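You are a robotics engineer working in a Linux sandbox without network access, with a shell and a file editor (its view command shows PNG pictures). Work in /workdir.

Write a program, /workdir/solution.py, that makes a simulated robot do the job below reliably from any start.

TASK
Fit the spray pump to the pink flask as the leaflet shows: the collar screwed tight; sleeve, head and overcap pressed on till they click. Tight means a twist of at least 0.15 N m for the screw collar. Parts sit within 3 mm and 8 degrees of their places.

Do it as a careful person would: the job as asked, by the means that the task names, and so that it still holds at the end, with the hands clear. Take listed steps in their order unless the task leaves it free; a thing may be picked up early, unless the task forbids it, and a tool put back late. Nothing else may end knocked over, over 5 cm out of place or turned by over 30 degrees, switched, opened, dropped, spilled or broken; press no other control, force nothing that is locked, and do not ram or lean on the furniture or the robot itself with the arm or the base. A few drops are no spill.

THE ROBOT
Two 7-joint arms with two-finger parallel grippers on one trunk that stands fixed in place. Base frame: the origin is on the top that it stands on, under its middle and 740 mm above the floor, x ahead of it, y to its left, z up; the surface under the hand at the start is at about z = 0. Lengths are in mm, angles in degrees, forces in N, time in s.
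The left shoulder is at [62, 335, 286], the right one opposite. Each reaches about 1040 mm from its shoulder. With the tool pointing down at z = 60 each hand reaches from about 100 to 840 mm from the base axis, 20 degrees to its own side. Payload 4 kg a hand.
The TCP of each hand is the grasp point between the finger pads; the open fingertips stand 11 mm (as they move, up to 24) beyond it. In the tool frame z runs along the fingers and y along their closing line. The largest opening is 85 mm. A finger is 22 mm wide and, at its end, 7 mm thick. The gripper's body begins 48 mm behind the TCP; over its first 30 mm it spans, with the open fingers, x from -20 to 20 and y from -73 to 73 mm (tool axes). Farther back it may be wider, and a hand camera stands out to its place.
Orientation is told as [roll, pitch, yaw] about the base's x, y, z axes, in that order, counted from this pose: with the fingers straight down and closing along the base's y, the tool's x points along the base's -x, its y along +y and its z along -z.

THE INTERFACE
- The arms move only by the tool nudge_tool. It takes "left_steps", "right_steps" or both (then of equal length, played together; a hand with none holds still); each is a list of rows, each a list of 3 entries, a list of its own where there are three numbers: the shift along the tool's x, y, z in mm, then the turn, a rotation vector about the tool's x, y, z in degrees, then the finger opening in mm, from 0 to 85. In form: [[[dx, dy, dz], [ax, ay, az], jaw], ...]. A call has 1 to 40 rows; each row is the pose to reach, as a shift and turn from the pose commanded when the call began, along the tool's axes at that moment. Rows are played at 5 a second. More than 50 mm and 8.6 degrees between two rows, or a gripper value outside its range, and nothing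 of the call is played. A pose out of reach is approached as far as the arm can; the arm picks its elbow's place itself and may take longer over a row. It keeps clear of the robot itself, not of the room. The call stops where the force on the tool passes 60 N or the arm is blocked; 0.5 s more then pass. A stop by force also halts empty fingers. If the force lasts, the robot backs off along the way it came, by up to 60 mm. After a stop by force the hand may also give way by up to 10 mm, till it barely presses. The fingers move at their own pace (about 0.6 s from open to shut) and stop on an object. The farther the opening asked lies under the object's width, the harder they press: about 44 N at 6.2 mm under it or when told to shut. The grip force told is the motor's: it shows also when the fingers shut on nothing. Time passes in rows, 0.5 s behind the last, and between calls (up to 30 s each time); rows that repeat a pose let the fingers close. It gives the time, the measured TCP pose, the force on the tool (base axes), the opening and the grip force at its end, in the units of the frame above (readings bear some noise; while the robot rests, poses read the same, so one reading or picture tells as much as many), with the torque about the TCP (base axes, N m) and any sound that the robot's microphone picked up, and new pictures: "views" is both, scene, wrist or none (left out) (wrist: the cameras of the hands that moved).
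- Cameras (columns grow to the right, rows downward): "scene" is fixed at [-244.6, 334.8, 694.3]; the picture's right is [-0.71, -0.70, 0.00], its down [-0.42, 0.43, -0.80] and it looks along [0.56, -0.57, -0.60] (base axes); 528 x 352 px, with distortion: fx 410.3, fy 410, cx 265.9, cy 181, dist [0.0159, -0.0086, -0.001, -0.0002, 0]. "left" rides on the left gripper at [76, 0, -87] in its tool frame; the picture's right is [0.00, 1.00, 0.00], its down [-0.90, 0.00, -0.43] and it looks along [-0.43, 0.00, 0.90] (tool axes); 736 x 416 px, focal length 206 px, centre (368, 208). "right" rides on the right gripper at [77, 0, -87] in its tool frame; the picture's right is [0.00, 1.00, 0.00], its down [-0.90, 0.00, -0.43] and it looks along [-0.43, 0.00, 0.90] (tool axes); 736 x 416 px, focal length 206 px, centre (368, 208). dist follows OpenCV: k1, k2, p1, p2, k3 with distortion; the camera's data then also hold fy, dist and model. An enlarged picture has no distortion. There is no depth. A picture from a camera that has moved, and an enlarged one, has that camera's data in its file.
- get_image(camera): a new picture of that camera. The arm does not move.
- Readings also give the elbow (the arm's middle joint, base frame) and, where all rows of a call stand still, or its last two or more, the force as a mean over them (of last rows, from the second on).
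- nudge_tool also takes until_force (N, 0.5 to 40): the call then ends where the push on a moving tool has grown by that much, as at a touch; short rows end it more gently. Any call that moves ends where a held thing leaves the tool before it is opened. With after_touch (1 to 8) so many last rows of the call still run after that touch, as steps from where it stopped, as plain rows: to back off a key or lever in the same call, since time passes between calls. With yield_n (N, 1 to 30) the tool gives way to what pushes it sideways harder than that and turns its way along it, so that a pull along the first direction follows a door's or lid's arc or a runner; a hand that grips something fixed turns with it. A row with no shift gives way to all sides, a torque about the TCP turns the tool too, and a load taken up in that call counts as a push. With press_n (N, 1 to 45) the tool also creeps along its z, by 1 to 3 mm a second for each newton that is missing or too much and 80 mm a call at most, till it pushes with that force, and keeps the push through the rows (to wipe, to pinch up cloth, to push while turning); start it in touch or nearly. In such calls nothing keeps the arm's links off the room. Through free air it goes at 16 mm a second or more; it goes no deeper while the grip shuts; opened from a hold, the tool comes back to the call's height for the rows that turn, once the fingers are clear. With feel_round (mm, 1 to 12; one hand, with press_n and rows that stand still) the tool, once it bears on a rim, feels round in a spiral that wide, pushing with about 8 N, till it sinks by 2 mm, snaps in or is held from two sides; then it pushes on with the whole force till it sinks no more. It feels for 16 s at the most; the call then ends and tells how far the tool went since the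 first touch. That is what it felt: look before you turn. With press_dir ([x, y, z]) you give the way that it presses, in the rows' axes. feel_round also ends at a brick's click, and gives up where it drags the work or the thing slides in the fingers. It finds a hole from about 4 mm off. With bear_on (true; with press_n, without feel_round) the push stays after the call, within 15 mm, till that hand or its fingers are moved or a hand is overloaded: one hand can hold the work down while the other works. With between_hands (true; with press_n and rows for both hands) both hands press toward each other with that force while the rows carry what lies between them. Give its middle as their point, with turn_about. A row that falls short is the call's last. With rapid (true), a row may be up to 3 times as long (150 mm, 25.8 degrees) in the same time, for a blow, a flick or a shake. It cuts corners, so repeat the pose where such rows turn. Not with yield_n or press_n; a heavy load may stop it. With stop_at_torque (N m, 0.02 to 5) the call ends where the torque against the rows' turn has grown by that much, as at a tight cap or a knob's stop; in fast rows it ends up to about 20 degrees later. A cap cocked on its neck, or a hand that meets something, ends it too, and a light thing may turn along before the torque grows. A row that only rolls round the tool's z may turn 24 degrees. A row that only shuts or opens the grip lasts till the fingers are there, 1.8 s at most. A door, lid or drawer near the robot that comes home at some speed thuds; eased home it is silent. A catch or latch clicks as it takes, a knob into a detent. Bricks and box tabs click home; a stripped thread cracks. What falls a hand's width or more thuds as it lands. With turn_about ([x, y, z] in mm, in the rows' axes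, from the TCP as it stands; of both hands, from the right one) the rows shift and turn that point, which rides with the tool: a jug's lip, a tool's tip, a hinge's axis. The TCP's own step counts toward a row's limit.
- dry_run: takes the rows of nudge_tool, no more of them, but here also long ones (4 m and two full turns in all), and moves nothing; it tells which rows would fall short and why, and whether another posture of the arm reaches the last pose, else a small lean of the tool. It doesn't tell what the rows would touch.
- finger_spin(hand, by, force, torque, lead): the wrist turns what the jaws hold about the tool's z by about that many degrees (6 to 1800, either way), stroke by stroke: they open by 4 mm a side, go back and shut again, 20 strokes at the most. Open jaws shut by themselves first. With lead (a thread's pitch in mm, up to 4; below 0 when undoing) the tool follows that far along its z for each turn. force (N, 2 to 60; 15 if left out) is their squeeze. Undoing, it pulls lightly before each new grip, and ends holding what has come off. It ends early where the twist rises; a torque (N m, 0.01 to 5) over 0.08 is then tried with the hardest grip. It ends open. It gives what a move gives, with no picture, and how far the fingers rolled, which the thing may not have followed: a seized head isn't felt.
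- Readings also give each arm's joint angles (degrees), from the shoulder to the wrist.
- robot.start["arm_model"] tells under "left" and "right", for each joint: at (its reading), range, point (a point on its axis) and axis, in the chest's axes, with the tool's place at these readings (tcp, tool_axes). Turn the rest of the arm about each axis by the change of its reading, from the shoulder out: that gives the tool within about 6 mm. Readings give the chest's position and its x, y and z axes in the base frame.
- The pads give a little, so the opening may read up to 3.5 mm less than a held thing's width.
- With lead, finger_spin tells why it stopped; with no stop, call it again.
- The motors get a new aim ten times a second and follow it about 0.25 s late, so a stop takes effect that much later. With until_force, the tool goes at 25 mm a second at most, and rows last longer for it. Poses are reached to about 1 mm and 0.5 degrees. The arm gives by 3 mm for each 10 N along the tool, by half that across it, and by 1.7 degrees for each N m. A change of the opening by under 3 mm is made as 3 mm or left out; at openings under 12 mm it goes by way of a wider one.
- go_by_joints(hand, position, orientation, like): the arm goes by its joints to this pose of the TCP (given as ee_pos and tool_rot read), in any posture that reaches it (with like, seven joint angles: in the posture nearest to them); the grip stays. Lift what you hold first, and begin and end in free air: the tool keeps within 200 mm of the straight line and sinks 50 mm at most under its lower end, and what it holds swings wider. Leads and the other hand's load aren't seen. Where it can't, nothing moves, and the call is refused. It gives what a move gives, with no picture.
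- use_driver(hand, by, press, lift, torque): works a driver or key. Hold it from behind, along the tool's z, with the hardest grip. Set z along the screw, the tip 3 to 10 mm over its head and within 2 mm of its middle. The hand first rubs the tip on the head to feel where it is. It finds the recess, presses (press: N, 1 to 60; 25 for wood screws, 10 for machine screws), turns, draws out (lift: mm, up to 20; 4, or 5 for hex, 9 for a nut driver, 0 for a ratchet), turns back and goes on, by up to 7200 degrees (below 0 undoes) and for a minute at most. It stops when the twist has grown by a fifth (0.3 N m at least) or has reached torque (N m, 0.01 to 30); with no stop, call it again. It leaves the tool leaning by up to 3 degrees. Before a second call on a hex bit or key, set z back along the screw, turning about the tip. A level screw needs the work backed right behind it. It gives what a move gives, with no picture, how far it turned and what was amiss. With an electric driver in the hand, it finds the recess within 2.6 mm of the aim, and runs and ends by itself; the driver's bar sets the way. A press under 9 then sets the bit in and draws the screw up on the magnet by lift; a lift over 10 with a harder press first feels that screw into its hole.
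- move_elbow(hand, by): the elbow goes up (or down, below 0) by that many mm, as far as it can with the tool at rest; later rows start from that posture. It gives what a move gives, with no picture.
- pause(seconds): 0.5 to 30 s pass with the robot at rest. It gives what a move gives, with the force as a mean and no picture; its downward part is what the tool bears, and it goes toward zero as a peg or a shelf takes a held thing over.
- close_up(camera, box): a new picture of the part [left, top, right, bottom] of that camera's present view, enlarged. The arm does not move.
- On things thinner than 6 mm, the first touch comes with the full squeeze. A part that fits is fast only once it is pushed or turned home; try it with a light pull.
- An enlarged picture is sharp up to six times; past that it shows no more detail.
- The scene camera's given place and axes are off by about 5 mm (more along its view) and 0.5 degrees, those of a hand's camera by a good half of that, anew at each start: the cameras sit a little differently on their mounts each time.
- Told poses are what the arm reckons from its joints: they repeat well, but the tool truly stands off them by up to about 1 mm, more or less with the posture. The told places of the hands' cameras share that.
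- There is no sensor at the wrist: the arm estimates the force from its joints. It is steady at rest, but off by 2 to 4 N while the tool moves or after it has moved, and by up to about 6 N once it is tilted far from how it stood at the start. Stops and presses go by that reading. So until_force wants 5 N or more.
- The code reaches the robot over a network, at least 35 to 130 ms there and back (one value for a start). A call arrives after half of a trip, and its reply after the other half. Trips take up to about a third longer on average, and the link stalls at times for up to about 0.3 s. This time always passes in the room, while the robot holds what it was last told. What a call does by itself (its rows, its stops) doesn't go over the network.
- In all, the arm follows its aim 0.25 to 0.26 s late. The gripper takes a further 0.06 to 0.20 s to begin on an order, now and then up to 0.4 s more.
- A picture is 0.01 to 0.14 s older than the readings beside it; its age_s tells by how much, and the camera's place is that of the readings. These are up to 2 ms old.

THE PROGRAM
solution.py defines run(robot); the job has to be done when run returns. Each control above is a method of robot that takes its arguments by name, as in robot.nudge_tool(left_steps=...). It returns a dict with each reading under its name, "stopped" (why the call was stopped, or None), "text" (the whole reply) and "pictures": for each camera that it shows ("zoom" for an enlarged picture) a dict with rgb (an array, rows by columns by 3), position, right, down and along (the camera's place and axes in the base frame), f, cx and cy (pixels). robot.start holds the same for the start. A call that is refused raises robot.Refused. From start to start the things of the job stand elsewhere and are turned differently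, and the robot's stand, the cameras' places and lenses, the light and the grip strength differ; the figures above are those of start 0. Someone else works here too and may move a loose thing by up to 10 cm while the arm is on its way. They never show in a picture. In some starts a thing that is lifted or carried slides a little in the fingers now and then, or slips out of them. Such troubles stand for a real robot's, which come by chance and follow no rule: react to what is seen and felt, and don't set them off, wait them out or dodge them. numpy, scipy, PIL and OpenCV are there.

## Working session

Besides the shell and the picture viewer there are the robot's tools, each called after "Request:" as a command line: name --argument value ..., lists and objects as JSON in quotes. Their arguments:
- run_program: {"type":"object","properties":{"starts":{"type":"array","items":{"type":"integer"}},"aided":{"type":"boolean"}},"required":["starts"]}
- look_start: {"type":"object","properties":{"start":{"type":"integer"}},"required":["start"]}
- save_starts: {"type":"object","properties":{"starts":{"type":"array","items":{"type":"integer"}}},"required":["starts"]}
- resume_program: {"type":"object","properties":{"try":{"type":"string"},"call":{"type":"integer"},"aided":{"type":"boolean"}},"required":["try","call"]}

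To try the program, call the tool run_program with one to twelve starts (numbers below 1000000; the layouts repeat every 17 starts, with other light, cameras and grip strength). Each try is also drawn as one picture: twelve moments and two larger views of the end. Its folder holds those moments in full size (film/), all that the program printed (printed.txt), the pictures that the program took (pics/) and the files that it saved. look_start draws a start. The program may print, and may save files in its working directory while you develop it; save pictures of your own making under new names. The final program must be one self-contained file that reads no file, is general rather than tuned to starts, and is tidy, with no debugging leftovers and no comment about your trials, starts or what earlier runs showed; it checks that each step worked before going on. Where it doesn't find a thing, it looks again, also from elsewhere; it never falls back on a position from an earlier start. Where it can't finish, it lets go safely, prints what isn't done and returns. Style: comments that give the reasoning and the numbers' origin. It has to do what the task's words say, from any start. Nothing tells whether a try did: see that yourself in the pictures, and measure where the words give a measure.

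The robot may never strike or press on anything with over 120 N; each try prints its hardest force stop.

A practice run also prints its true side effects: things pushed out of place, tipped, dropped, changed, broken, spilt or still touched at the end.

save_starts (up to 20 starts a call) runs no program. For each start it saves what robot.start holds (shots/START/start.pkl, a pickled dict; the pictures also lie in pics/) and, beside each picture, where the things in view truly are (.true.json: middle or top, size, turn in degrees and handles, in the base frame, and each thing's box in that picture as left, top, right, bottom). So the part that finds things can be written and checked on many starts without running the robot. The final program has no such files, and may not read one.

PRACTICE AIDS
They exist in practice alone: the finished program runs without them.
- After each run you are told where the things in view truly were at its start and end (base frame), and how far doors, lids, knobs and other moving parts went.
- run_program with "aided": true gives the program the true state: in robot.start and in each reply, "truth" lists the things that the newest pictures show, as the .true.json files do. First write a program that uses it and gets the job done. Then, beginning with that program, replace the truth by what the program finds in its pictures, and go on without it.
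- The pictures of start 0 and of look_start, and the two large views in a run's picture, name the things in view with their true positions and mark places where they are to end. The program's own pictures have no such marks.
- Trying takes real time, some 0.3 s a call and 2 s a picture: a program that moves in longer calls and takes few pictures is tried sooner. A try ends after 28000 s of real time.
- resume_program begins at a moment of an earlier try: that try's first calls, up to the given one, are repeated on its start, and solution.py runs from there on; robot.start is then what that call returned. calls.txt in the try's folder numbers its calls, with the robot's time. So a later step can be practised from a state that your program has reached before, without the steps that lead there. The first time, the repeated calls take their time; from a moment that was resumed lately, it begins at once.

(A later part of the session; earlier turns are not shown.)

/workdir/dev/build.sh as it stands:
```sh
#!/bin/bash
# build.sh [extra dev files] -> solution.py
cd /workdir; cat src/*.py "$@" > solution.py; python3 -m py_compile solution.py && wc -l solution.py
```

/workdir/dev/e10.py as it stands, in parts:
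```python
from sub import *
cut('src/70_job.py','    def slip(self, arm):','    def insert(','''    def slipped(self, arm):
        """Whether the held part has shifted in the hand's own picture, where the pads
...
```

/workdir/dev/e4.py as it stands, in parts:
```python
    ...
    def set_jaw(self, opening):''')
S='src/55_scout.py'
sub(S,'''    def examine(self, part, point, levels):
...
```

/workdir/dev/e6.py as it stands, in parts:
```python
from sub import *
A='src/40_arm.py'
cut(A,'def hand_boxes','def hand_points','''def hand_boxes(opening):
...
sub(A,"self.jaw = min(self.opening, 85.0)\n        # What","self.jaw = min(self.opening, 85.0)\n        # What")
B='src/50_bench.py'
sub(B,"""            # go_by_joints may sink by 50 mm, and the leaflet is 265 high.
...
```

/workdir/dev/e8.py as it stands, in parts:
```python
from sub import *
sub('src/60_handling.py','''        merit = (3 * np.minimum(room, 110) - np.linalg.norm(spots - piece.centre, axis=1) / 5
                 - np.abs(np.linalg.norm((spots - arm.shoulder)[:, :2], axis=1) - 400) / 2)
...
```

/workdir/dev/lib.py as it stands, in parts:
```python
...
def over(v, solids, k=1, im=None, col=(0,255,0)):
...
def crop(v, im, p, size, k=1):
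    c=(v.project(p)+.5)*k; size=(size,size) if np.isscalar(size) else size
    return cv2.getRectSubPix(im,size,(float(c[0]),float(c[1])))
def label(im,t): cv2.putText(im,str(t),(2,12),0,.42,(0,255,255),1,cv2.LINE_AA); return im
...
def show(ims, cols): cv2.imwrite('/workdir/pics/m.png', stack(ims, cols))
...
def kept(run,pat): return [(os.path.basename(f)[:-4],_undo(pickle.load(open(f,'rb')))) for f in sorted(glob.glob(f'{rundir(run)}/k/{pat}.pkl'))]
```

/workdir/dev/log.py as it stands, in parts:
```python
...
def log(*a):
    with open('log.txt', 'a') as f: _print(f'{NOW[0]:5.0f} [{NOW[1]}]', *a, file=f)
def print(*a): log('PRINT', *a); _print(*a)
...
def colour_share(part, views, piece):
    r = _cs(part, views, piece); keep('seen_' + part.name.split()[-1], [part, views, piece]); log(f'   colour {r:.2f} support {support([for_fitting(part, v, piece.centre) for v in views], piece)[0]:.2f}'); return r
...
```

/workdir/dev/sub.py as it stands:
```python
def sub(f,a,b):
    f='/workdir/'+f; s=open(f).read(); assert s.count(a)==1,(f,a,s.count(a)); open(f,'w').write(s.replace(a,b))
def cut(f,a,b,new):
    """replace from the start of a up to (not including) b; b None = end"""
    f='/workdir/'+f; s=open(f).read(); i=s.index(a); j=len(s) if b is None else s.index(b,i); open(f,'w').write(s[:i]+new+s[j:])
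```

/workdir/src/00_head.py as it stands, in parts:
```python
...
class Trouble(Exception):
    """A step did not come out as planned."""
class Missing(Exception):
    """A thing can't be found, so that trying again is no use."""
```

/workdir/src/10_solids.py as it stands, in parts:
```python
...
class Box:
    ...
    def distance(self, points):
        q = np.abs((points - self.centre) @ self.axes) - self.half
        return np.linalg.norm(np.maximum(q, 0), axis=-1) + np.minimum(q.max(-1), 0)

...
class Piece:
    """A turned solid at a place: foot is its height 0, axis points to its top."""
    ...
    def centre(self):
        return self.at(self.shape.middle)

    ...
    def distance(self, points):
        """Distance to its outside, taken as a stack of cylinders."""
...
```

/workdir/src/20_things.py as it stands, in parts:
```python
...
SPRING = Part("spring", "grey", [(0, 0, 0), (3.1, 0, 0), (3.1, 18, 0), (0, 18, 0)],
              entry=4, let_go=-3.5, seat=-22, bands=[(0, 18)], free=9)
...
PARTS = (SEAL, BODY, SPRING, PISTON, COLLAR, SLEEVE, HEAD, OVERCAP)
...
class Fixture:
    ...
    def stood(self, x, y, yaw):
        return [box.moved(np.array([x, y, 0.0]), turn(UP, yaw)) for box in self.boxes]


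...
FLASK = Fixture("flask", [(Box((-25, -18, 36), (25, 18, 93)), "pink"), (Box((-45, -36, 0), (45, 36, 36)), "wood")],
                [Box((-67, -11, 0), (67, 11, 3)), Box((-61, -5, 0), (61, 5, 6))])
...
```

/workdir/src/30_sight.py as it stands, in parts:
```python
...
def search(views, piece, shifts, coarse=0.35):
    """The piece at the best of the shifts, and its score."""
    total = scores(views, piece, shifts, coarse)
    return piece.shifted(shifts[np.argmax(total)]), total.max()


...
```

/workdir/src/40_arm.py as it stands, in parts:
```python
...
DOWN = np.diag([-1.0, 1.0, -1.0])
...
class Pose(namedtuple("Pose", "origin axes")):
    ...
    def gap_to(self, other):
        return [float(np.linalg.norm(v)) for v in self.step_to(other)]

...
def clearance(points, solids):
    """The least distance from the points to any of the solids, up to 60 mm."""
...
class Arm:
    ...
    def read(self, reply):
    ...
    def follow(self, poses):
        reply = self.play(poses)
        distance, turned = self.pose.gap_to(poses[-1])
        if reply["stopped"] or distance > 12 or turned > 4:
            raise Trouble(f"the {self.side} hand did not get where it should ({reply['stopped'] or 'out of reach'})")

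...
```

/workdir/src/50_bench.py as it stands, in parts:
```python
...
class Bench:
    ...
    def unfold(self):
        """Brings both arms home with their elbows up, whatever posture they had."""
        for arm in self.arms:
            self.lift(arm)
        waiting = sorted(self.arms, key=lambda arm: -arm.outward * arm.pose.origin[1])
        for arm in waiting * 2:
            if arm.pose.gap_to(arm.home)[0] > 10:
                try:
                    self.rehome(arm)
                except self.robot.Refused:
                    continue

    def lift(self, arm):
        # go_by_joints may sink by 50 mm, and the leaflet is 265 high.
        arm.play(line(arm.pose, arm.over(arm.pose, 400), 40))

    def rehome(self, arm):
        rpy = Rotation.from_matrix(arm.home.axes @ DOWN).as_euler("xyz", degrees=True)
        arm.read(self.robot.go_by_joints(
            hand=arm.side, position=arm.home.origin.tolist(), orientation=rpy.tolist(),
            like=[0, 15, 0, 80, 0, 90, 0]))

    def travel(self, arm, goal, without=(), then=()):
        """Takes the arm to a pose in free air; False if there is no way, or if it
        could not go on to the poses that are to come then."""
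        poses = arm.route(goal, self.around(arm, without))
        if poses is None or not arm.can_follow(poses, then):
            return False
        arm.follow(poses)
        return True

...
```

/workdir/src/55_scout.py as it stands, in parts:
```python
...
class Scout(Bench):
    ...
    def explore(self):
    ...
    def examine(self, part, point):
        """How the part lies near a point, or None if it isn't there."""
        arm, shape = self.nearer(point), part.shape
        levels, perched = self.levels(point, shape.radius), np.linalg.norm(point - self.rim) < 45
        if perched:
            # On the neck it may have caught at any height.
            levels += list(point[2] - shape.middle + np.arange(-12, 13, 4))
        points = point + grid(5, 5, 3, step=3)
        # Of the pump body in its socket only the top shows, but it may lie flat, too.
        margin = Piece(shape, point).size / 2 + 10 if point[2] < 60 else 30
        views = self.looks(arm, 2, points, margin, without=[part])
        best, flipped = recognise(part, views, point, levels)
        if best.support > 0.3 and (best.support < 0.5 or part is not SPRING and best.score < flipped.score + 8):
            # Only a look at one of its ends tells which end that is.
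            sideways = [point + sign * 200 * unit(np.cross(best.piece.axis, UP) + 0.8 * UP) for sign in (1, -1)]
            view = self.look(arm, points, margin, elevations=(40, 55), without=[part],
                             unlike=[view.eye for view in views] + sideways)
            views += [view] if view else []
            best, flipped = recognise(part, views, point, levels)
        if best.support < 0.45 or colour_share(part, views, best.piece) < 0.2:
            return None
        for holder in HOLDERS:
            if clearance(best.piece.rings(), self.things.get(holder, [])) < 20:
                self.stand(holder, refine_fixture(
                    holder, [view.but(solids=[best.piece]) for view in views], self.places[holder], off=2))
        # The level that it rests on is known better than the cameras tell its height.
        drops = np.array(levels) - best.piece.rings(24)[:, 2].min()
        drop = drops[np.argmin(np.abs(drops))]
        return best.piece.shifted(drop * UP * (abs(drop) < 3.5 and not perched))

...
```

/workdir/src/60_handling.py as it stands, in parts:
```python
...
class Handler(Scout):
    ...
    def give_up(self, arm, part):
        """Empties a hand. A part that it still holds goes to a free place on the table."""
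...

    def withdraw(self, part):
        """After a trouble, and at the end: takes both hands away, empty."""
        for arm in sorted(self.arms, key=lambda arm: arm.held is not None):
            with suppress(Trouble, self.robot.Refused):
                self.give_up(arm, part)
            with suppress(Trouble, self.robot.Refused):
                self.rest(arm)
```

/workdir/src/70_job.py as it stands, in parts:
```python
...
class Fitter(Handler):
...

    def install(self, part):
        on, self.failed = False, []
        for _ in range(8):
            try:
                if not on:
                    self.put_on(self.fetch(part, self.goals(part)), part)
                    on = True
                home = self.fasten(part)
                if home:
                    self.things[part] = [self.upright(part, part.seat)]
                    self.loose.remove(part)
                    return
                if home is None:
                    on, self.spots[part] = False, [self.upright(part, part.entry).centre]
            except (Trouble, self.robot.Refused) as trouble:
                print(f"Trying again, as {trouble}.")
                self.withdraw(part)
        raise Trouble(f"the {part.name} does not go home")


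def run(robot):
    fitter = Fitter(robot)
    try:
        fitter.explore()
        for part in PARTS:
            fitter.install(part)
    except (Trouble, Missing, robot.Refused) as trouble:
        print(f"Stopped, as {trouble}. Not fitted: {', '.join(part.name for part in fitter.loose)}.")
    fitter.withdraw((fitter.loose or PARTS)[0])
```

```bash
cd /workdir; W=260 dev/L 027_start8 474 612 'dry_run|fit_in|rehome|^ *[0-9]+ \[[0-9]+\] +\['; cd dev; cat > t43.py <<'EOF'
from lib import *
ims=[]
for n,(part,views,piece) in kept(sys.argv[1],sys.argv[2]):
    for v in views:
        k=1
        ims.append(label(crop(v,over(v,[piece]),piece.centre,(240,200)),n[:4]))
show(ims,6)
EOF
python3 t43.py 027_start8 '03*seen_spring'
```

```text
 474 [303] survey -> None flask[302.28 49.9 269.99] walls[296.47 53.05 270.15] leaflet[586.47 31.51 264.4 ] pump holder[280.27 308.44 275.91] closure holder[290.91 -170.57 269.68]
 490 [311] recognise -> [A(22 0.48 <[425.41 332.61 2.04] ax[0.61 0.79 -0 ]>) A(21 0.47 <[436.4 346.88 2.06] ax[-0.61 -0.79 0 ]>)] T[429, 339, 3] tilt90 z[-1, 8] 
 496 [314] recognise -> [A(29 0.45 <[425.3 332.16 1.69] ax[0.6 0.8 -0 ]>) A(28 0.45 <[436.15 346.57 1.69] ax[-0.6 -0.8 0 ]>)] T[429, 339, 3] tilt90 z[-1, 8] cpu3
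 496 [314] examine spring [430.57 338.74 4 ] -> None T[429, 339, 3] tilt90 z[-1, 8] cpu6
 511 [322] recognise -> [A(0 0.25 <[256.79 -205.1 18.35] ax[-0.1 0.29 -0.95]>) A(0 0.00 <[251.33 -201.22 -1.45] ax[0.1 -0.29 0.95]>)] T[429, 339, 3] tilt90 z[-1, 8] 
 511 [322] examine spring [246.04 -198.37 4 ] -> None T[429, 339, 3] tilt90 z[-1, 8] 
 520 [328] recognise -> [A(0 0.00 <[213.65 -325.05 -0.9 ] ax[0.17 0.98 0 ]>) A(-1 0.16 <[212.96 -311.27 -3.13] ax[-0.18 -0.98 0 ]>)] T[429, 339, 3] tilt90 z[-1, 8] 
 520 [328] examine spring [223.07 -319.91 4 ] -> None T[429, 339, 3] tilt90 z[-1, 8] 
 589 [386] survey -> None flask[300.82 50.08 270.02] walls[296.47 53.05 270.15] leaflet[586.47 31.51 264.4 ] pump holder[279.83 308.45 276.29] closure holder[290.56 -169.37 90.02]
 611 [394] recognise -> [A(29 0.54 <[436.29 346.38 1.51] ax[-0.61 -0.79 0 ]>) A(29 0.54 <[425.33 332.1 1.49] ax[0.61 0.79 -0 ]>)] T[429, 339, 3] tilt90 z[-1, 8] 
 611 [394] colour 0.46 support 0.54
 611 [394] examine spring [429.77 337.42 4 ] -> <[436.29 346.38 3.1 ] ax[-0.61 -0.79 0 ]> T[429, 339, 3] tilt90 z[-1, 8] 
```

View /workdir/pics/m.png

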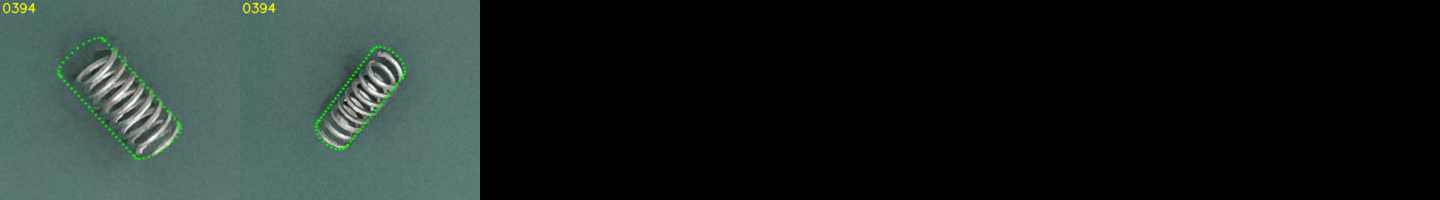

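```bash
cd /workdir && cat > dev/exam.py <<'EOF'
import re,glob,sys,numpy as np
from collections import defaultdict
def vecs(s): return [np.array([float(x) for x in v.replace(',',' ').split()]) for v in re.findall(r'\[([-\d. ,e]+)\]',s)]
by=defaultdict(list)
for f in sorted(glob.glob(f'/workdir/runs/{sys.argv[1]}/log.txt')):
    col=None
    for l in open(f):
        m=re.search(r'recognise -> \[A\((-?\d+) ([-\d.]+) .*A\((-?\d+)',l)
        if m: rec=m.groups(); col=None
        m=re.search(r'colour ([\d.]+)',l)
        if m: col=m.group(1)
        m=re.search(r'examine ([a-z ]+) (\[.*)',l)
        if m and ' T[' in l:
            v=vecs(m.group(2)); T=vecs(l[l.index(' T['):])[0]
            near=np.linalg.norm((v[0]-T)[:2])<(45 if 'body' in l else 22)
            by[m.group(1),near].append((float(rec[1]),f"{rec[1]}/{rec[0]}/{col}{'N' if '-> None' in l else ''}"))
for k in sorted(by): print(k,len(by[k]),' '.join(s for _,s in sorted(by[k],reverse=not k[1])[:9]))
EOF
python3 dev/exam.py '0[12][97]_*'
```

```text
('collar', np.False_) 1 0.15/-41/NoneN
('collar', np.True_) 21 0.63/141/0.79 0.66/129/0.83 0.67/157/0.83 0.68/159/0.83 0.69/127/0.48 0.69/131/0.29 0.69/131/0.37 0.69/132/0.82 0.69/153/0.82
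('head', np.False_) 9 0.77/8/0.00N 0.69/8/0.00N 0.59/3/0.00N 0.27/-6/NoneN 0.24/-12/NoneN 0.22/-19/NoneN 0.08/-24/NoneN 0.06/-26/NoneN 0.06/-26/None
('head', np.True_) 34 0.52/40/0.80 0.62/60/0.78 0.64/66/0.81 0.66/67/0.52 0.67/48/0.86 0.69/72/0.82 0.70/78/0.27 0.71/108/0.45 0.72/65/0.30
('overcap', np.False_) 1 0.12/-71/NoneN
('overcap', np.True_) 11 0.65/193/0.65 0.70/217/0.33 0.73/218/0.27 0.74/250/0.44 0.75/239/0.48 0.75/244/0.47 0.76/242/0.45 0.76/246/0.40 0.77/246/0.39
('piston', np.True_) 23 0.56/34/0.52 0.63/42/0.61 0.63/42/0.68 0.63/45/0.57 0.69/36/0.79 0.71/38/0.82 0.73/44/0.82 0.73/45/0.80 0.74/42/0.62
('pump body', np.False_) 10 0.28/-7/NoneN 0.27/-1/NoneN 0.23/-16/NoneN 0.20/-28/NoneN 0.20/-28/NoneN 0.19/-30/NoneN 0.17/-30/NoneN 0.15/-17/NoneN 0.14/-19/NoneN
('pump body', np.True_) 21 0.54/132/0.57 0.57/143/0.61 0.65/91/0.75 0.70/105/0.75 0.73/111/0.77 0.73/113/0.75 0.73/115/0.71 0.73/116/0.67 0.74/113/0.77
('seal', np.False_) 10 0.64/30/0.00N 0.58/13/0.00N 0.12/-34/NoneN 0.11/-22/NoneN 0.10/-25/NoneN 0.09/-38/NoneN 0.07/-34/NoneN 0.06/-3/NoneN 0.03/-1/NoneN
('seal', np.True_) 29 0.26/-2/NoneN 0.39/5/NoneN 0.66/110/0.81 0.67/115/0.80 0.68/115/0.81 0.70/123/0.80 0.71/119/0.79 0.71/125/0.74 0.72/130/0.73
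('sleeve', np.False_) 1 0.13/-45/NoneN
('sleeve', np.True_) 18 0.60/183/0.63 0.73/260/0.75 0.74/265/0.75 0.74/272/0.75 0.75/203/0.59 0.75/204/0.61 0.75/265/0.65 0.76/267/0.62 0.77/265/0.68
('spring', np.False_) 6 0.51/23/0.68 0.45/20/NoneN 0.28/-1/NoneN 0.25/0/NoneN 0.18/-9/NoneN 0.00/0/NoneN
('spring', np.True_) 32 0.45/29/NoneN 0.46/27/0.39 0.51/20/0.39 0.51/22/0.43 0.51/28/0.48 0.52/23/0.33 0.52/23/0.37 0.52/24/0.45 0.52/33/0.43
```

```bash
cd /workdir && grep -B2 -E "examine seal.*-> None" runs/0{19,27}_*/log.txt | grep -E "0\.26|0\.39" | cut -c1-250; grep -n -B6 -A12 "no place to look" runs/027_start12/log.txt | grep -v dry_run | sed -E 's/ +/ /g' | cut -c1-200 | head -30; grep -n -B8 -A6 "PRINT.*no way to carry" runs/027_start10/log.txt | sed -E 's/ +/ /g' | cut -c1-220
```

```text
102- 611 [416] align left collar [-0. -0. 1.] -> ([339.7 36.42 116.17] t90.1 y103) now([337. 35.8 158.6] t90.1 y125) held<[13.69 -0.46 16.85] ax[-1. 0. 0.]> T[348.0, 48.0, 157.0] tilt0 z[145.0, 170.0]
103- 623 [424] slip left -> 0.30 
104- 628 [426] ! nudge_tool stopped in row 4 (left hand): the force on the tool changed by as much as was asked; the commanded pose now lies on the row's line, as far along as the tool got
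105- 628 [426] insert left collar ([339.7 36.42 116.17] t90.1 y103) -> True at[339.6 36.1 121. ] F[-3.9 1.7 0. ] T[350.0, 48.0, 120.0] tilt4 z[107.0, 134.0] 
106- 631 [428] look NONE left [349.39 50.03 113.5 ]
107- 631 [428] look NONE left [349.39 50.03 113.5 ]
108: 631 [428] inspect collar RAISED Trouble('there is no place to look from') T[350.0, 50.0, 115.0] tilt0 z[102.0, 127.0]
109: 631 [428] PRINT Trying again, as there is no place to look from.
110- 635 [430] ! nudge_tool left hand out of reach, approached as far as the arm can: row 4 (row 4: the arm would meet the robot's body; short by 9.0 mm and 0.0 degrees)
111- 636 [431] ! nudge_tool left hand out of reach, approached as far as the arm can: row 3 (row 3: the arm would meet the other arm; short by 40.0 mm and 0.0 degrees)
112- 641 [432] rehome left -> None 
113- 641 [432] withdraw collar -> None T[350.0, 50.0, 115.0] tilt0 z[102.0, 127.0] 
114- 647 [438] colour 0.81 support 0.51
115- 647 [438] inspect collar -> <[351.24 51.88 104. ] ax[0. 0.01 1. ]> T[350.0, 50.0, 115.0] tilt0 z[102.0, 127.0] 
116- 652 [442] sharpen left collar <[351.24 51.88 104. ] ax[0. 0.01 1. ]> -> <[351.18 49.82 104. ] ax[0. 0.01 1. ]> T[350.0, 50.0, 115.0] tilt0 z[102.0, 127.0] 
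117- 666 [451] reach_down collar <[351.24 51.88 104. ] ax[0. 0.01 1. ]> 37.30 6 -> left T[350.0, 50.0, 115.0] tilt0 z[102.0, 127.0] 
118- 738 [453] ! finger_spin fingers rolled: 892.0 | strokes: 7 | stopped: the twist at the wrist rose to the torque asked for
119- 742 [455] screw <[351.24 51.88 104. ] ax[0. 0.01 1. ]> -> True T[350.0, 50.0, 107.0] tilt0 z[95.0, 120.0] 
120- 749 [461] colour 0.86 support 0.71
121- 749 [461] inspect collar -> <[350.02 51.07 95.05] ax[0.01 0. 1. ]> T[350.0, 50.0, 107.0] tilt0 z[95.0, 120.0] 
57- 330 [238] recognise -> [A(143 0.57 <[421.54 56.79 8.36] ax[ 0.99 -0.14 0. ]>) A(51 0.41 <[509.09 44.8 6.7 ] ax[-0.99 0.15 -0. ]>)] T[469.0, 52.0, 6.0] tilt85 z[-11.0, 23.0] cpu4
58- 330 [238] colour 0.61 support 0.57
59- 330 [238] examine pump body [482.04 49.06 11. ] -> <[421.54 56.79 10.54] ax[ 0.99 -0.14 0. ]> T[469.0, 52.0, 6.0] tilt85 z[-11.0, 23.0] cpu4
60- 340 [241] sharpen left pump body <[421.54 56.79 10.54] ax[ 0.99 -0.14 0. ]> -> <[420.68 57.68 10.54] ax[ 0.99 -0.15 0. ]> T[469.0, 52.0, 6.0] tilt85 z[-11.0, 23.0] 
61- 358 [253] take pump body G(left held<[83.43 0. 19.22] ax[-1. 0. -0.]> spin12 open31) -> None w20.0 ([502.5 41. 66.5] t12.3 y171) T[468.0, 53.0, 43.0] tilt85 z[25.0, 61.0] 
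62- 358 [254] ! dry_run left hand would fall short: row 24, 25, 26 (row 24: joint 6, 7 at its end (1 is at the shoulder); short by 9.0 mm and 135.0 degrees; another posture of the arm reaches the last pose)
63- 369 [256] rehome left -> None 
64- 369 [256] carry left [36] 98.00 RAISED Trouble('there is no way to carry the part')
65: 369 [256] PRINT Trying again, as there is no way to carry the part.
66- 374 [259] carry left [72] 45 -> ([474.7 359.22 30.56] t0.0 y-0) 
67- 384 [265] set_down left pump body [72] -> None T[510.0, 357.0, 6.0] tilt85 z[-13.0, 24.0] 
68- 387 [267] withdraw pump body -> None T[510.0, 357.0, 6.0] tilt85 z[-13.0, 24.0] 
69- 393 [273] recognise -> [A(132 0.54 <[554.06 354.73 6.48] ax[-1. 0.04 0. ]>) A(57 0.42 <[466.47 358.52 6.25] ax[ 1. -0.05 0. ]>)] T[510.0, 357.0, 6.0] tilt85 z[-13.0, 24.0] cpu3
70- 393 [273] colour 0.57 support 0.54
71- 393 [273] examine pump body [499.92 358.59 9.62] -> <[554.06 354.73 6.48] ax[-1. 0.04 0. ]> T[510.0, 357.0, 6.0] tilt85 z[-13.0, 24.0] cpu4
```

```bash
cd /workdir/dev && cat > e11.py <<'EOF'
from sub import *
cut('src/50_bench.py','            if arm.pose.gap_to(arm.home)[0] > 10:\n                try:','    def lift(','''            if arm.pose.gap_to(arm.home)[0] > 10:
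                self.rehome(arm)

''')
cut('src/50_bench.py','    def rehome(self, arm):','    def travel(','''    def rehome(self, arm):
        """If the other arm is in the way of this, the arm stays where it is."""
        rpy = Rotation.from_matrix(arm.home.axes @ DOWN).as_euler("xyz", degrees=True)
        with suppress(self.robot.Refused):
            arm.read(self.robot.go_by_joints(
                hand=arm.side, position=arm.home.origin.tolist(), orientation=rpy.tolist(),
                like=[0, 15, 0, 80, 0, 90, 0]))

''')
sub('src/40_arm.py','''            raise Trouble(f"the {self.side} hand did not get where it should ({reply['stopped'] or 'out of reach'})")''',
'''            why = (reply["stopped"] or "out of reach").split(";")[0].split(": ")[-1]
            raise Trouble(f"the {self.side} hand did not get where it should ({why})")''')
sub('src/55_scout.py','''        if best.support < 0.45 or colour_share(part, views, best.piece) < 0.2:
            return None
''','''        # The spring has no sharp outline, and the stand's bolts look much like it.
        if (best.support < (0.36 if part is SPRING else 0.45) or colour_share(part, views, best.piece) < 0.2
                or clearance(best.piece.centre[None], self.things[FLASK][1:]) < 0):
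            return None
''')
sub('src/70_job.py','''            except (Trouble, self.robot.Refused) as trouble:
                print(f"Trying again, as {trouble}.")
                self.withdraw(part)
''','''            except (Trouble, self.robot.Refused) as trouble:
                self.recover(trouble)
''')
sub('src/70_job.py','''    def install(self, part):''','''    def recover(self, trouble):
        print(f"Trying again, as {trouble}.")
        self.withdraw()

    def prepare(self):
        for _ in range(3):
            try:
                return self.explore()
            except (Trouble, self.robot.Refused) as trouble:
                self.recover(trouble)
        raise Missing("the work place can't be made out")

    def install(self, part):''')
sub('src/70_job.py','        fitter.explore()','        fitter.prepare()')
sub('src/70_job.py','fitter.withdraw((fitter.loose or PARTS)[0])','fitter.withdraw()')
sub('src/60_handling.py','    def withdraw(self, part):','    def withdraw(self):')
sub('src/60_handling.py','self.give_up(arm, part)','self.give_up(arm, (self.loose or PARTS)[0])')
EOF
python3 e11.py; grep -n "examine spring" ../runs/027_start6/log.txt | head -3 | cut -c1-150; python3 - <<'EOF'
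from lib import *
print(FLASK.boxes[2].least,FLASK.boxes[3].most)
b=FLASK.stood(248.97,-98.52,269.97)
p=Piece(SPRING.shape,[243.51,-33.92,3.1],[1,0,0]); print(p.centre,[x.distance(p.centre) for x in b])
EOF
grep -h -B3 "examine spring" ../runs/0{19,27}_*/log.txt | grep "A(20 0.45" | cut -c1-200
```

```text
68:  384 [261] examine spring [194.24 124.75   4.  ] -> <[195.22 120.19  18.  ] ax[ 0.  0. -1.]>    T[194.0, 120.0, 9.0] tilt0 z[0.0, 18.0] 
77:  432 [291] examine spring [247.6 -38.8  10. ] -> <[243.51 -33.92   3.1 ] ax[ 1. -0.  0.]>    T[198.0, -8.0, 3.0] tilt90 z[0.0, 7.0] cpu7
84:  474 [304] examine spring [252.51 -33.94   3.1 ] -> None    T[198.0, -8.0, 3.0] tilt90 z[0.0, 7.0] cpu11
[-67. -11.   0.] [61.  5.  6.]
[252.51 -33.92   3.1 ] [np.float64(51.48510563653244), np.float64(19.60184468436924), np.float64(0.10000000000000009), np.float64(3.60184468436924)]
  474 [304] recognise -> [A(20 0.45 <[243.37 -33.99   2.98] ax[1. 0. 0.]>) A(20 0.45 <[261.37 -33.9    2.99] ax[-1. -0. -0.]>)]    T[198.0, -8.0, 3.0] tilt90 z[0.0, 7.0] cpu6
```

```bash
cd /workdir/dev && python3 - <<'EOF'
from sub import *
sub('src/55_scout.py',"self.things[FLASK][1:]) < 0):","self.things[FLASK]) < 1.5):")
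sub('src/55_scout.py',"and the stand's bolts look much like it.","and the stand's grey tabs look much like it.")
EOF
cd .. && dev/build.sh dev/log.py
```

```text
2336 solution.py
```

Request:
run_program --starts '[43,48,49,37,38,40,41,50,34,35,36,39]'

```text
start 43: the program ran to its end; ended at 1204 s after 876 calls; force stops 0; side effects: none; picture: runs/028_start43/film.png
truly, at the start (base frame, mm): neck seal middle [394.0, 169.0, 5.0], turned 45.0 degrees; pump body middle [260.0, 244.0, 54.0], turned -92.0 degrees; pump spring middle [251.0, -157.0, 9.0], turned -150.0 degrees; pump piston middle [256.0, 106.0, 30.0], turned -92.0 degrees; screw collar middle [413.0, -335.0, 13.0], turned 45.0 degrees; collar sleeve middle [255.0, 10.0, 11.0], turned 48.0 degrees; spray head middle [312.0, 45.0, 7.0], turned -94.0 degrees; spray overcap middle [357.0, -141.0, 21.0], turned -50.0 degrees; leaflet middle [562.0, -12.0, 133.0], turned -83.0 degrees; square spray flask middle [350.0, -50.0, 58.0], turned -90.0 degrees; pump holder middle [258.0, 176.0, 41.0], turned -92.0 degrees; closure holder middle [314.0, -246.0, 9.0], turned -88.0 degrees
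truly, at the end (base frame, mm): neck seal middle [350.0, -50.0, 105.0], turned 20.0 degrees; pump spring middle [350.0, -50.0, 95.0], turned -103.0 degrees; pump piston middle [350.0, -50.0, 118.0], turned -99.0 degrees; screw collar middle [350.0, -50.0, 107.0], turned -91.0 degrees; collar sleeve middle [350.0, -50.0, 106.0], turned 26.0 degrees; spray head middle [350.0, -50.0, 131.0], turned -86.0 degrees; spray overcap middle [350.0, -50.0, 124.0], turned -53.0 degrees; closure holder middle [314.0, -246.0, 9.0], turned -88.0 degrees; pump holder middle [258.0, 176.0, 41.0], turned -92.0 degrees
Trying again, as the collar has been moved.

start 48: the program ran to its end; ended at 1065 s after 681 calls; force stops 0; side effects: none; picture: runs/028_start48/film.png
truly, at the start (base frame, mm): neck seal middle [410.0, 323.0, 5.0], turned -106.0 degrees; pump body middle [308.0, 314.0, 54.0], turned -76.0 degrees; pump spring middle [325.0, 384.0, 9.0], turned -62.0 degrees; pump piston middle [341.0, 180.0, 30.0], turned -76.0 degrees; screw collar middle [288.0, 111.0, 13.0], turned 103.0 degrees; collar sleeve middle [278.0, -239.0, 11.0], turned 123.0 degrees; spray head middle [429.0, 13.0, 7.0], turned -92.0 degrees; spray overcap middle [340.0, -116.0, 19.0], turned 104.0 degrees; square spray flask middle [350.0, 50.0, 58.0], turned -90.0 degrees; leaflet middle [556.0, 148.0, 133.0], turned -88.0 degrees; pump holder middle [324.0, 247.0, 41.0], turned -76.0 degrees; closure holder middle [436.0, -188.0, 9.0], turned -71.0 degrees
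truly, at the end (base frame, mm): neck seal middle [349.0, 50.0, 105.0], turned -104.0 degrees; pump body middle [350.0, 50.0, 66.0], turned -112.0 degrees; pump spring middle [350.0, 50.0, 95.0], turned -150.0 degrees; pump piston middle [350.0, 50.0, 118.0], turned 170.0 degrees; screw collar middle [350.0, 50.0, 107.0], turned -132.0 degrees; collar sleeve middle [350.0, 50.0, 106.0], turned 149.0 degrees; spray head middle [350.0, 50.0, 131.0], turned -91.0 degrees; spray overcap middle [350.0, 50.0, 124.0], turned -134.0 degrees; leaflet middle [556.0, 148.0, 133.0], turned -88.0 degrees; pump holder middle [324.0, 247.0, 41.0], turned -76.0 degrees; closure holder middle [436.0, -188.0, 9.0], turned -71.0 degrees

start 49: the program ran to its end; ended at 956 s after 674 calls; force stops 0; side effects: none; picture: runs/028_start49/film.png
truly, at the start (base frame, mm): neck seal middle [432.0, 383.0, 5.0], turned 70.0 degrees; pump body middle [296.0, 365.0, 54.0], turned -70.0 degrees; pump piston middle [343.0, 234.0, 30.0], turned -70.0 degrees; screw collar middle [440.0, 154.0, 13.0], turned 18.0 degrees; collar sleeve middle [425.0, -33.0, 11.0], turned -165.0 degrees; spray head middle [354.0, -264.0, 7.0], turned 128.0 degrees; spray overcap middle [267.0, -255.0, 21.0], turned 144.0 degrees; square spray flask middle [350.0, 100.0, 58.0], turned -90.0 degrees; closure holder middle [340.0, -120.0, 9.0], turned -90.0 degrees; pump holder middle [319.0, 300.0, 41.0], turned -70.0 degrees; leaflet middle [591.0, 78.0, 133.0], turned -93.0 degrees
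truly, at the end (base frame, mm): neck seal middle [350.0, 100.0, 105.0], turned 25.0 degrees; pump piston middle [350.0, 99.0, 118.0], turned 7.0 degrees; screw collar middle [350.0, 100.0, 107.0], turned 174.0 degrees; collar sleeve middle [350.0, 100.0, 106.0], turned -162.0 degrees; spray overcap middle [350.0, 100.0, 124.0], turned -173.0 degrees; pump holder middle [319.0, 301.0, 41.0], turned -70.0 degrees; leaflet middle [591.0, 78.0, 133.0], turned -93.0 degrees; square spray flask middle [350.0, 100.0, 58.0], turned -89.0 degrees

start 37: the program ran to its end; ended at 1304 s after 846 calls; force stops 0; side effects: none; picture: runs/028_start37/film.png
truly, at the start (base frame, mm): neck seal middle [276.0, 174.0, 5.0], turned -76.0 degrees; pump body middle [360.0, 375.0, 54.0], turned -107.0 degrees; pump piston middle [319.0, 242.0, 30.0], turned -107.0 degrees; screw collar middle [247.0, -146.0, 13.0], turned 54.0 degrees; collar sleeve middle [424.0, -194.0, 11.0], turned -171.0 degrees; spray head middle [430.0, -14.0, 7.0], turned 78.0 degrees; spray overcap middle [276.0, -14.0, 21.0], turned 139.0 degrees; pump holder middle [339.0, 309.0, 41.0], turned -107.0 degrees; closure holder middle [340.0, -170.0, 9.0], turned -90.0 degrees; square spray flask middle [350.0, 50.0, 58.0], turned -90.0 degrees; leaflet middle [580.0, 71.0, 133.0], turned -98.0 degrees
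truly, at the end (base frame, mm): neck seal middle [350.0, 50.0, 105.0], turned -91.0 degrees; pump body middle [350.0, 50.0, 66.0], turned -87.0 degrees; screw collar middle [350.0, 50.0, 107.0], turned -113.0 degrees; collar sleeve middle [350.0, 50.0, 106.0], turned -121.0 degrees; spray head middle [350.0, 50.0, 132.0], turned -91.0 degrees; spray overcap middle [350.0, 50.0, 124.0], turned 128.0 degrees; pump holder middle [339.0, 309.0, 41.0], turned -107.0 degrees; leaflet middle [580.0, 71.0, 133.0], turned -98.0 degrees; closure holder middle [340.0, -170.0, 9.0], turned -90.0 degrees
Trying again, as the pump body does not go on.

start 38: the program ran to its end; ended at 995 s after 656 calls; force stops 0; side effects: none; picture: runs/028_start38/film.png
truly, at the start (base frame, mm): neck seal middle [370.0, 267.0, 5.0], turned 78.0 degrees; pump body middle [207.0, 300.0, 54.0], turned -74.0 degrees; pump piston middle [244.0, 167.0, 30.0], turned -74.0 degrees; screw collar middle [221.0, 80.0, 13.0], turned 73.0 degrees; collar sleeve middle [232.0, -293.0, 11.0], turned 112.0 degrees; spray head middle [341.0, 55.0, 7.0], turned -102.0 degrees; spray overcap middle [360.0, -150.0, 21.0], turned 70.0 degrees; square spray flask middle [300.0, 0.0, 58.0], turned -90.0 degrees; leaflet middle [546.0, 104.0, 133.0], turned -95.0 degrees; closure holder middle [290.0, -220.0, 9.0], turned -90.0 degrees; pump holder middle [225.0, 234.0, 41.0], turned -74.0 degrees
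truly, at the end (base frame, mm): neck seal middle [300.0, -1.0, 105.0], turned 59.0 degrees; pump body middle [300.0, 0.0, 66.0], turned -103.0 degrees; pump piston middle [300.0, -1.0, 118.0], turned -38.0 degrees; screw collar middle [300.0, 0.0, 107.0], turned -136.0 degrees; collar sleeve middle [300.0, 0.0, 106.0], turned 150.0 degrees; spray head middle [300.0, -1.0, 132.0], turned -92.0 degrees; spray overcap middle [300.0, 0.0, 124.0], turned 89.0 degrees; leaflet middle [546.0, 104.0, 133.0], turned -95.0 degrees; closure holder middle [290.0, -220.0, 9.0], turned -90.0 degrees

start 40: the program ran to its end; ended at 1051 s after 694 calls; force stops 0; side effects: none; picture: runs/028_start40/film.png
truly, at the start (base frame, mm): neck seal middle [217.0, -10.0, 5.0], turned -89.0 degrees; pump body middle [116.0, 53.0, 54.0], turned -77.0 degrees; pump spring middle [194.0, 120.0, 9.0], turned -30.0 degrees; pump piston middle [146.0, -82.0, 30.0], turned -77.0 degrees; screw collar middle [188.0, -206.0, 13.0], turned 122.0 degrees; collar sleeve middle [163.0, -273.0, 11.0], turned 159.0 degrees; spray head middle [328.0, 13.0, 7.0], turned 14.0 degrees; spray overcap middle [323.0, -350.0, 21.0], turned -151.0 degrees; leaflet middle [490.0, -6.0, 133.0], turned -85.0 degrees; square spray flask middle [250.0, -100.0, 58.0], turned -90.0 degrees; closure holder middle [240.0, -320.0, 9.0], turned -90.0 degrees; pump holder middle [131.0, -14.0, 41.0], turned -77.0 degrees
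truly, at the end (base frame, mm): neck seal middle [250.0, -100.0, 105.0], turned -112.0 degrees; pump piston middle [250.0, -99.0, 118.0], turned -160.0 degrees; screw collar middle [250.0, -100.0, 107.0], turned -63.0 degrees; collar sleeve middle [250.0, -100.0, 106.0], turned 180.0 degrees; spray head middle [250.0, -99.0, 131.0], turned -88.0 degrees; spray overcap middle [250.0, -100.0, 124.0], turned -96.0 degrees

start 41: the program ran to its end; ended at 1129 s after 801 calls; force stops 0; side effects: none; picture: runs/028_start41/film.png
truly, at the start (base frame, mm): neck seal middle [577.0, 37.0, 5.0], turned 99.0 degrees; pump body middle [875.0, -22.0, 54.0], turned -174.0 degrees; screw collar middle [715.0, 51.0, 13.0], turned -129.0 degrees; collar sleeve middle [524.0, -108.0, 11.0], turned -102.0 degrees; spray head middle [526.0, -12.0, 7.0], turned -124.0 degrees; spray overcap middle [291.0, -110.0, 21.0], turned -158.0 degrees; leaflet middle [587.0, -255.0, 133.0], turned 176.0 degrees; square spray flask middle [600.0, -50.0, 58.0], turned 180.0 degrees; closure holder middle [380.0, -40.0, 9.0], turned -180.0 degrees
truly, at the end (base frame, mm): neck seal middle [600.0, -50.0, 105.0], turned 90.0 degrees; pump body middle [600.0, -51.0, 66.0], turned -129.0 degrees; screw collar middle [600.0, -50.0, 107.0], turned 34.0 degrees; collar sleeve middle [600.0, -50.0, 106.0], turned -134.0 degrees; spray head middle [601.0, -51.0, 132.0], turned -178.0 degrees; spray overcap middle [600.0, -50.0, 124.0], turned -140.0 degrees; leaflet middle [587.0, -255.0, 133.0], turned 176.0 degrees

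start 50: the program ran to its end; ended at 1067 s after 683 calls; force stops 0; side effects: none; picture: runs/028_start50/film.png
truly, at the start (base frame, mm): neck seal middle [215.0, 176.0, 5.0], turned -170.0 degrees; pump body middle [350.0, 322.0, 54.0], turned -104.0 degrees; pump spring middle [239.0, 371.0, 9.0], turned -75.0 degrees; pump piston middle [316.0, 188.0, 30.0], turned -104.0 degrees; screw collar middle [373.0, 19.0, 13.0], turned 64.0 degrees; collar sleeve middle [321.0, -115.0, 17.0], turned -20.0 degrees; spray head middle [202.0, -190.0, 7.0], turned -157.0 degrees; spray overcap middle [240.0, -32.0, 21.0], turned -135.0 degrees; square spray flask middle [300.0, 50.0, 58.0], turned -90.0 degrees; leaflet middle [577.0, 10.0, 133.0], turned -84.0 degrees; closure holder middle [330.0, -204.0, 9.0], turned -113.0 degrees; pump holder middle [333.0, 255.0, 41.0], turned -104.0 degrees
truly, at the end (base frame, mm): pump body middle [301.0, 50.0, 66.0], turned -166.0 degrees; pump piston middle [301.0, 50.0, 118.0], turned -87.0 degrees; screw collar middle [300.0, 50.0, 107.0], turned -137.0 degrees; collar sleeve middle [300.0, 50.0, 106.0], turned -80.0 degrees; spray overcap middle [300.0, 50.0, 124.0], turned -120.0 degrees; pump holder middle [333.0, 256.0, 41.0], turned -104.0 degrees; closure holder middle [330.0, -204.0, 9.0], turned -113.0 degrees

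start 34: the program ran to its end; ended at 1109 s after 722 calls; force stops 0; side effects: none; picture: runs/028_start34/film.png
truly, at the start (base frame, mm): neck seal middle [237.0, 129.0, 5.0], turned 41.0 degrees; pump body middle [302.0, 201.0, 54.0], turned -82.0 degrees; pump spring middle [330.0, -210.0, 9.0], turned -87.0 degrees; pump piston middle [320.0, 64.0, 30.0], turned -82.0 degrees; screw collar middle [236.0, -340.0, 13.0], turned -33.0 degrees; collar sleeve middle [236.0, -462.0, 11.0], turned -110.0 degrees; spray head middle [201.0, 32.0, 7.0], turned -144.0 degrees; spray overcap middle [382.0, -177.0, 21.0], turned 67.0 degrees; leaflet middle [569.0, -53.0, 133.0], turned -88.0 degrees; closure holder middle [290.0, -320.0, 9.0], turned -90.0 degrees; square spray flask middle [300.0, -100.0, 58.0], turned -90.0 degrees; pump holder middle [311.0, 134.0, 41.0], turned -82.0 degrees
truly, at the end (base frame, mm): neck seal middle [301.0, -99.0, 105.0], turned 1.0 degrees; pump body middle [301.0, -99.0, 66.0], turned -112.0 degrees; screw collar middle [300.0, -100.0, 107.0], turned -174.0 degrees; collar sleeve middle [300.0, -100.0, 106.0], turned -35.0 degrees; spray overcap middle [300.0, -100.0, 124.0], turned 83.0 degrees; closure holder middle [290.0, -320.0, 9.0], turned -90.0 degrees; pump holder middle [311.0, 133.0, 41.0], turned -83.0 degrees; leaflet middle [569.0, -53.0, 133.0], turned -88.0 degrees

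start 35: the program ran to its end; ended at 1186 s after 730 calls; force stops 0; side effects: none; picture: runs/028_start35/film.png
truly, at the start (base frame, mm): neck seal middle [326.0, 252.0, 5.0], turned 110.0 degrees; pump body middle [261.0, 320.0, 54.0], turned -111.0 degrees; pump piston middle [210.0, 192.0, 30.0], turned -111.0 degrees; screw collar middle [211.0, 112.0, 13.0], turned -135.0 degrees; collar sleeve middle [222.0, -91.0, 11.0], turned 104.0 degrees; spray head middle [154.0, -4.0, 7.0], turned 14.0 degrees; spray overcap middle [173.0, -216.0, 21.0], turned 50.0 degrees; square spray flask middle [250.0, 0.0, 58.0], turned -90.0 degrees; leaflet middle [508.0, 131.0, 133.0], turned -82.0 degrees; closure holder middle [240.0, -220.0, 9.0], turned -90.0 degrees; pump holder middle [236.0, 257.0, 41.0], turned -111.0 degrees
truly, at the end (base frame, mm): neck seal middle [250.0, -1.0, 105.0], turned 85.0 degrees; pump body middle [250.0, -1.0, 66.0], turned -172.0 degrees; pump piston middle [250.0, -1.0, 118.0], turned 122.0 degrees; screw collar middle [250.0, 0.0, 107.0], turned 42.0 degrees; collar sleeve middle [250.0, 0.0, 106.0], turned 108.0 degrees; spray overcap middle [250.0, 0.0, 124.0], turned 48.0 degrees; leaflet middle [508.0, 131.0, 133.0], turned -82.0 degrees; pump holder middle [234.0, 252.0, 41.0], turned -112.0 degrees
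Trying again, as there is no way to carry the part.

start 36: the program ran to its end; ended at 1387 s after 929 calls; force stops 0; side effects: none; picture: runs/028_start36/film.png
truly, at the start (base frame, mm): neck seal middle [417.0, 214.0, 5.0], turned -134.0 degrees; pump body middle [302.0, 272.0, 54.0], turned -96.0 degrees; pump piston middle [287.0, 134.0, 30.0], turned -96.0 degrees; screw collar middle [262.0, 76.0, 13.0], turned -25.0 degrees; collar sleeve middle [408.0, -181.0, 11.0], turned -24.0 degrees; spray head middle [193.0, -285.0, 19.0], turned -90.0 degrees; spray overcap middle [226.0, -154.0, 18.0], turned 170.0 degrees; pump holder middle [295.0, 204.0, 41.0], turned -96.0 degrees; square spray flask middle [350.0, -50.0, 58.0], turned -90.0 degrees; leaflet middle [617.0, -107.0, 133.0], turned -104.0 degrees; closure holder middle [213.0, -282.0, 9.0], turned -87.0 degrees
truly, at the end (base frame, mm): neck seal middle [350.0, -50.0, 105.0], turned -163.0 degrees; pump body middle [350.0, -51.0, 66.0], turned 10.0 degrees; screw collar middle [350.0, -50.0, 107.0], turned 120.0 degrees; collar sleeve middle [350.0, -50.0, 106.0], turned -9.0 degrees; spray head middle [350.0, -50.0, 132.0], turned -90.0 degrees; spray overcap middle [350.0, -50.0, 124.0], turned 5.0 degrees; pump holder middle [295.0, 203.0, 41.0], turned -96.0 degrees; leaflet middle [617.0, -107.0, 133.0], turned -104.0 degrees
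Trying again, as the pump body does not go on.
Trying again, as the pump body has been moved.

start 39: the program ran to its end; ended at 1008 s after 666 calls; force stops 0; side effects: none; picture: runs/028_start39/film.png
truly, at the start (base frame, mm): neck seal middle [228.0, -76.0, 5.0], turned -111.0 degrees; pump body middle [205.0, 169.0, 54.0], turned -117.0 degrees; pump spring middle [359.0, 146.0, 9.0], turned -109.0 degrees; pump piston middle [141.0, 46.0, 30.0], turned -117.0 degrees; screw collar middle [388.0, -306.0, 17.0], turned -46.0 degrees; collar sleeve middle [218.0, -354.0, 11.0], turned 125.0 degrees; spray head middle [262.0, -399.0, 7.0], turned -40.0 degrees; spray overcap middle [235.0, -163.0, 21.0], turned -77.0 degrees; leaflet middle [547.0, -122.0, 133.0], turned -87.0 degrees; square spray flask middle [300.0, -50.0, 58.0], turned -90.0 degrees; closure holder middle [342.0, -289.0, 9.0], turned -89.0 degrees
truly, at the end (base frame, mm): pump spring middle [300.0, -50.0, 95.0], turned -140.0 degrees; screw collar middle [300.0, -50.0, 107.0], turned -66.0 degrees; collar sleeve middle [300.0, -50.0, 106.0], turned -177.0 degrees; spray overcap middle [300.0, -50.0, 124.0], turned -67.0 degrees; leaflet middle [547.0, -122.0, 133.0], turned -87.0 degrees; closure holder middle [342.0, -289.0, 9.0], turned -89.0 degrees
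```

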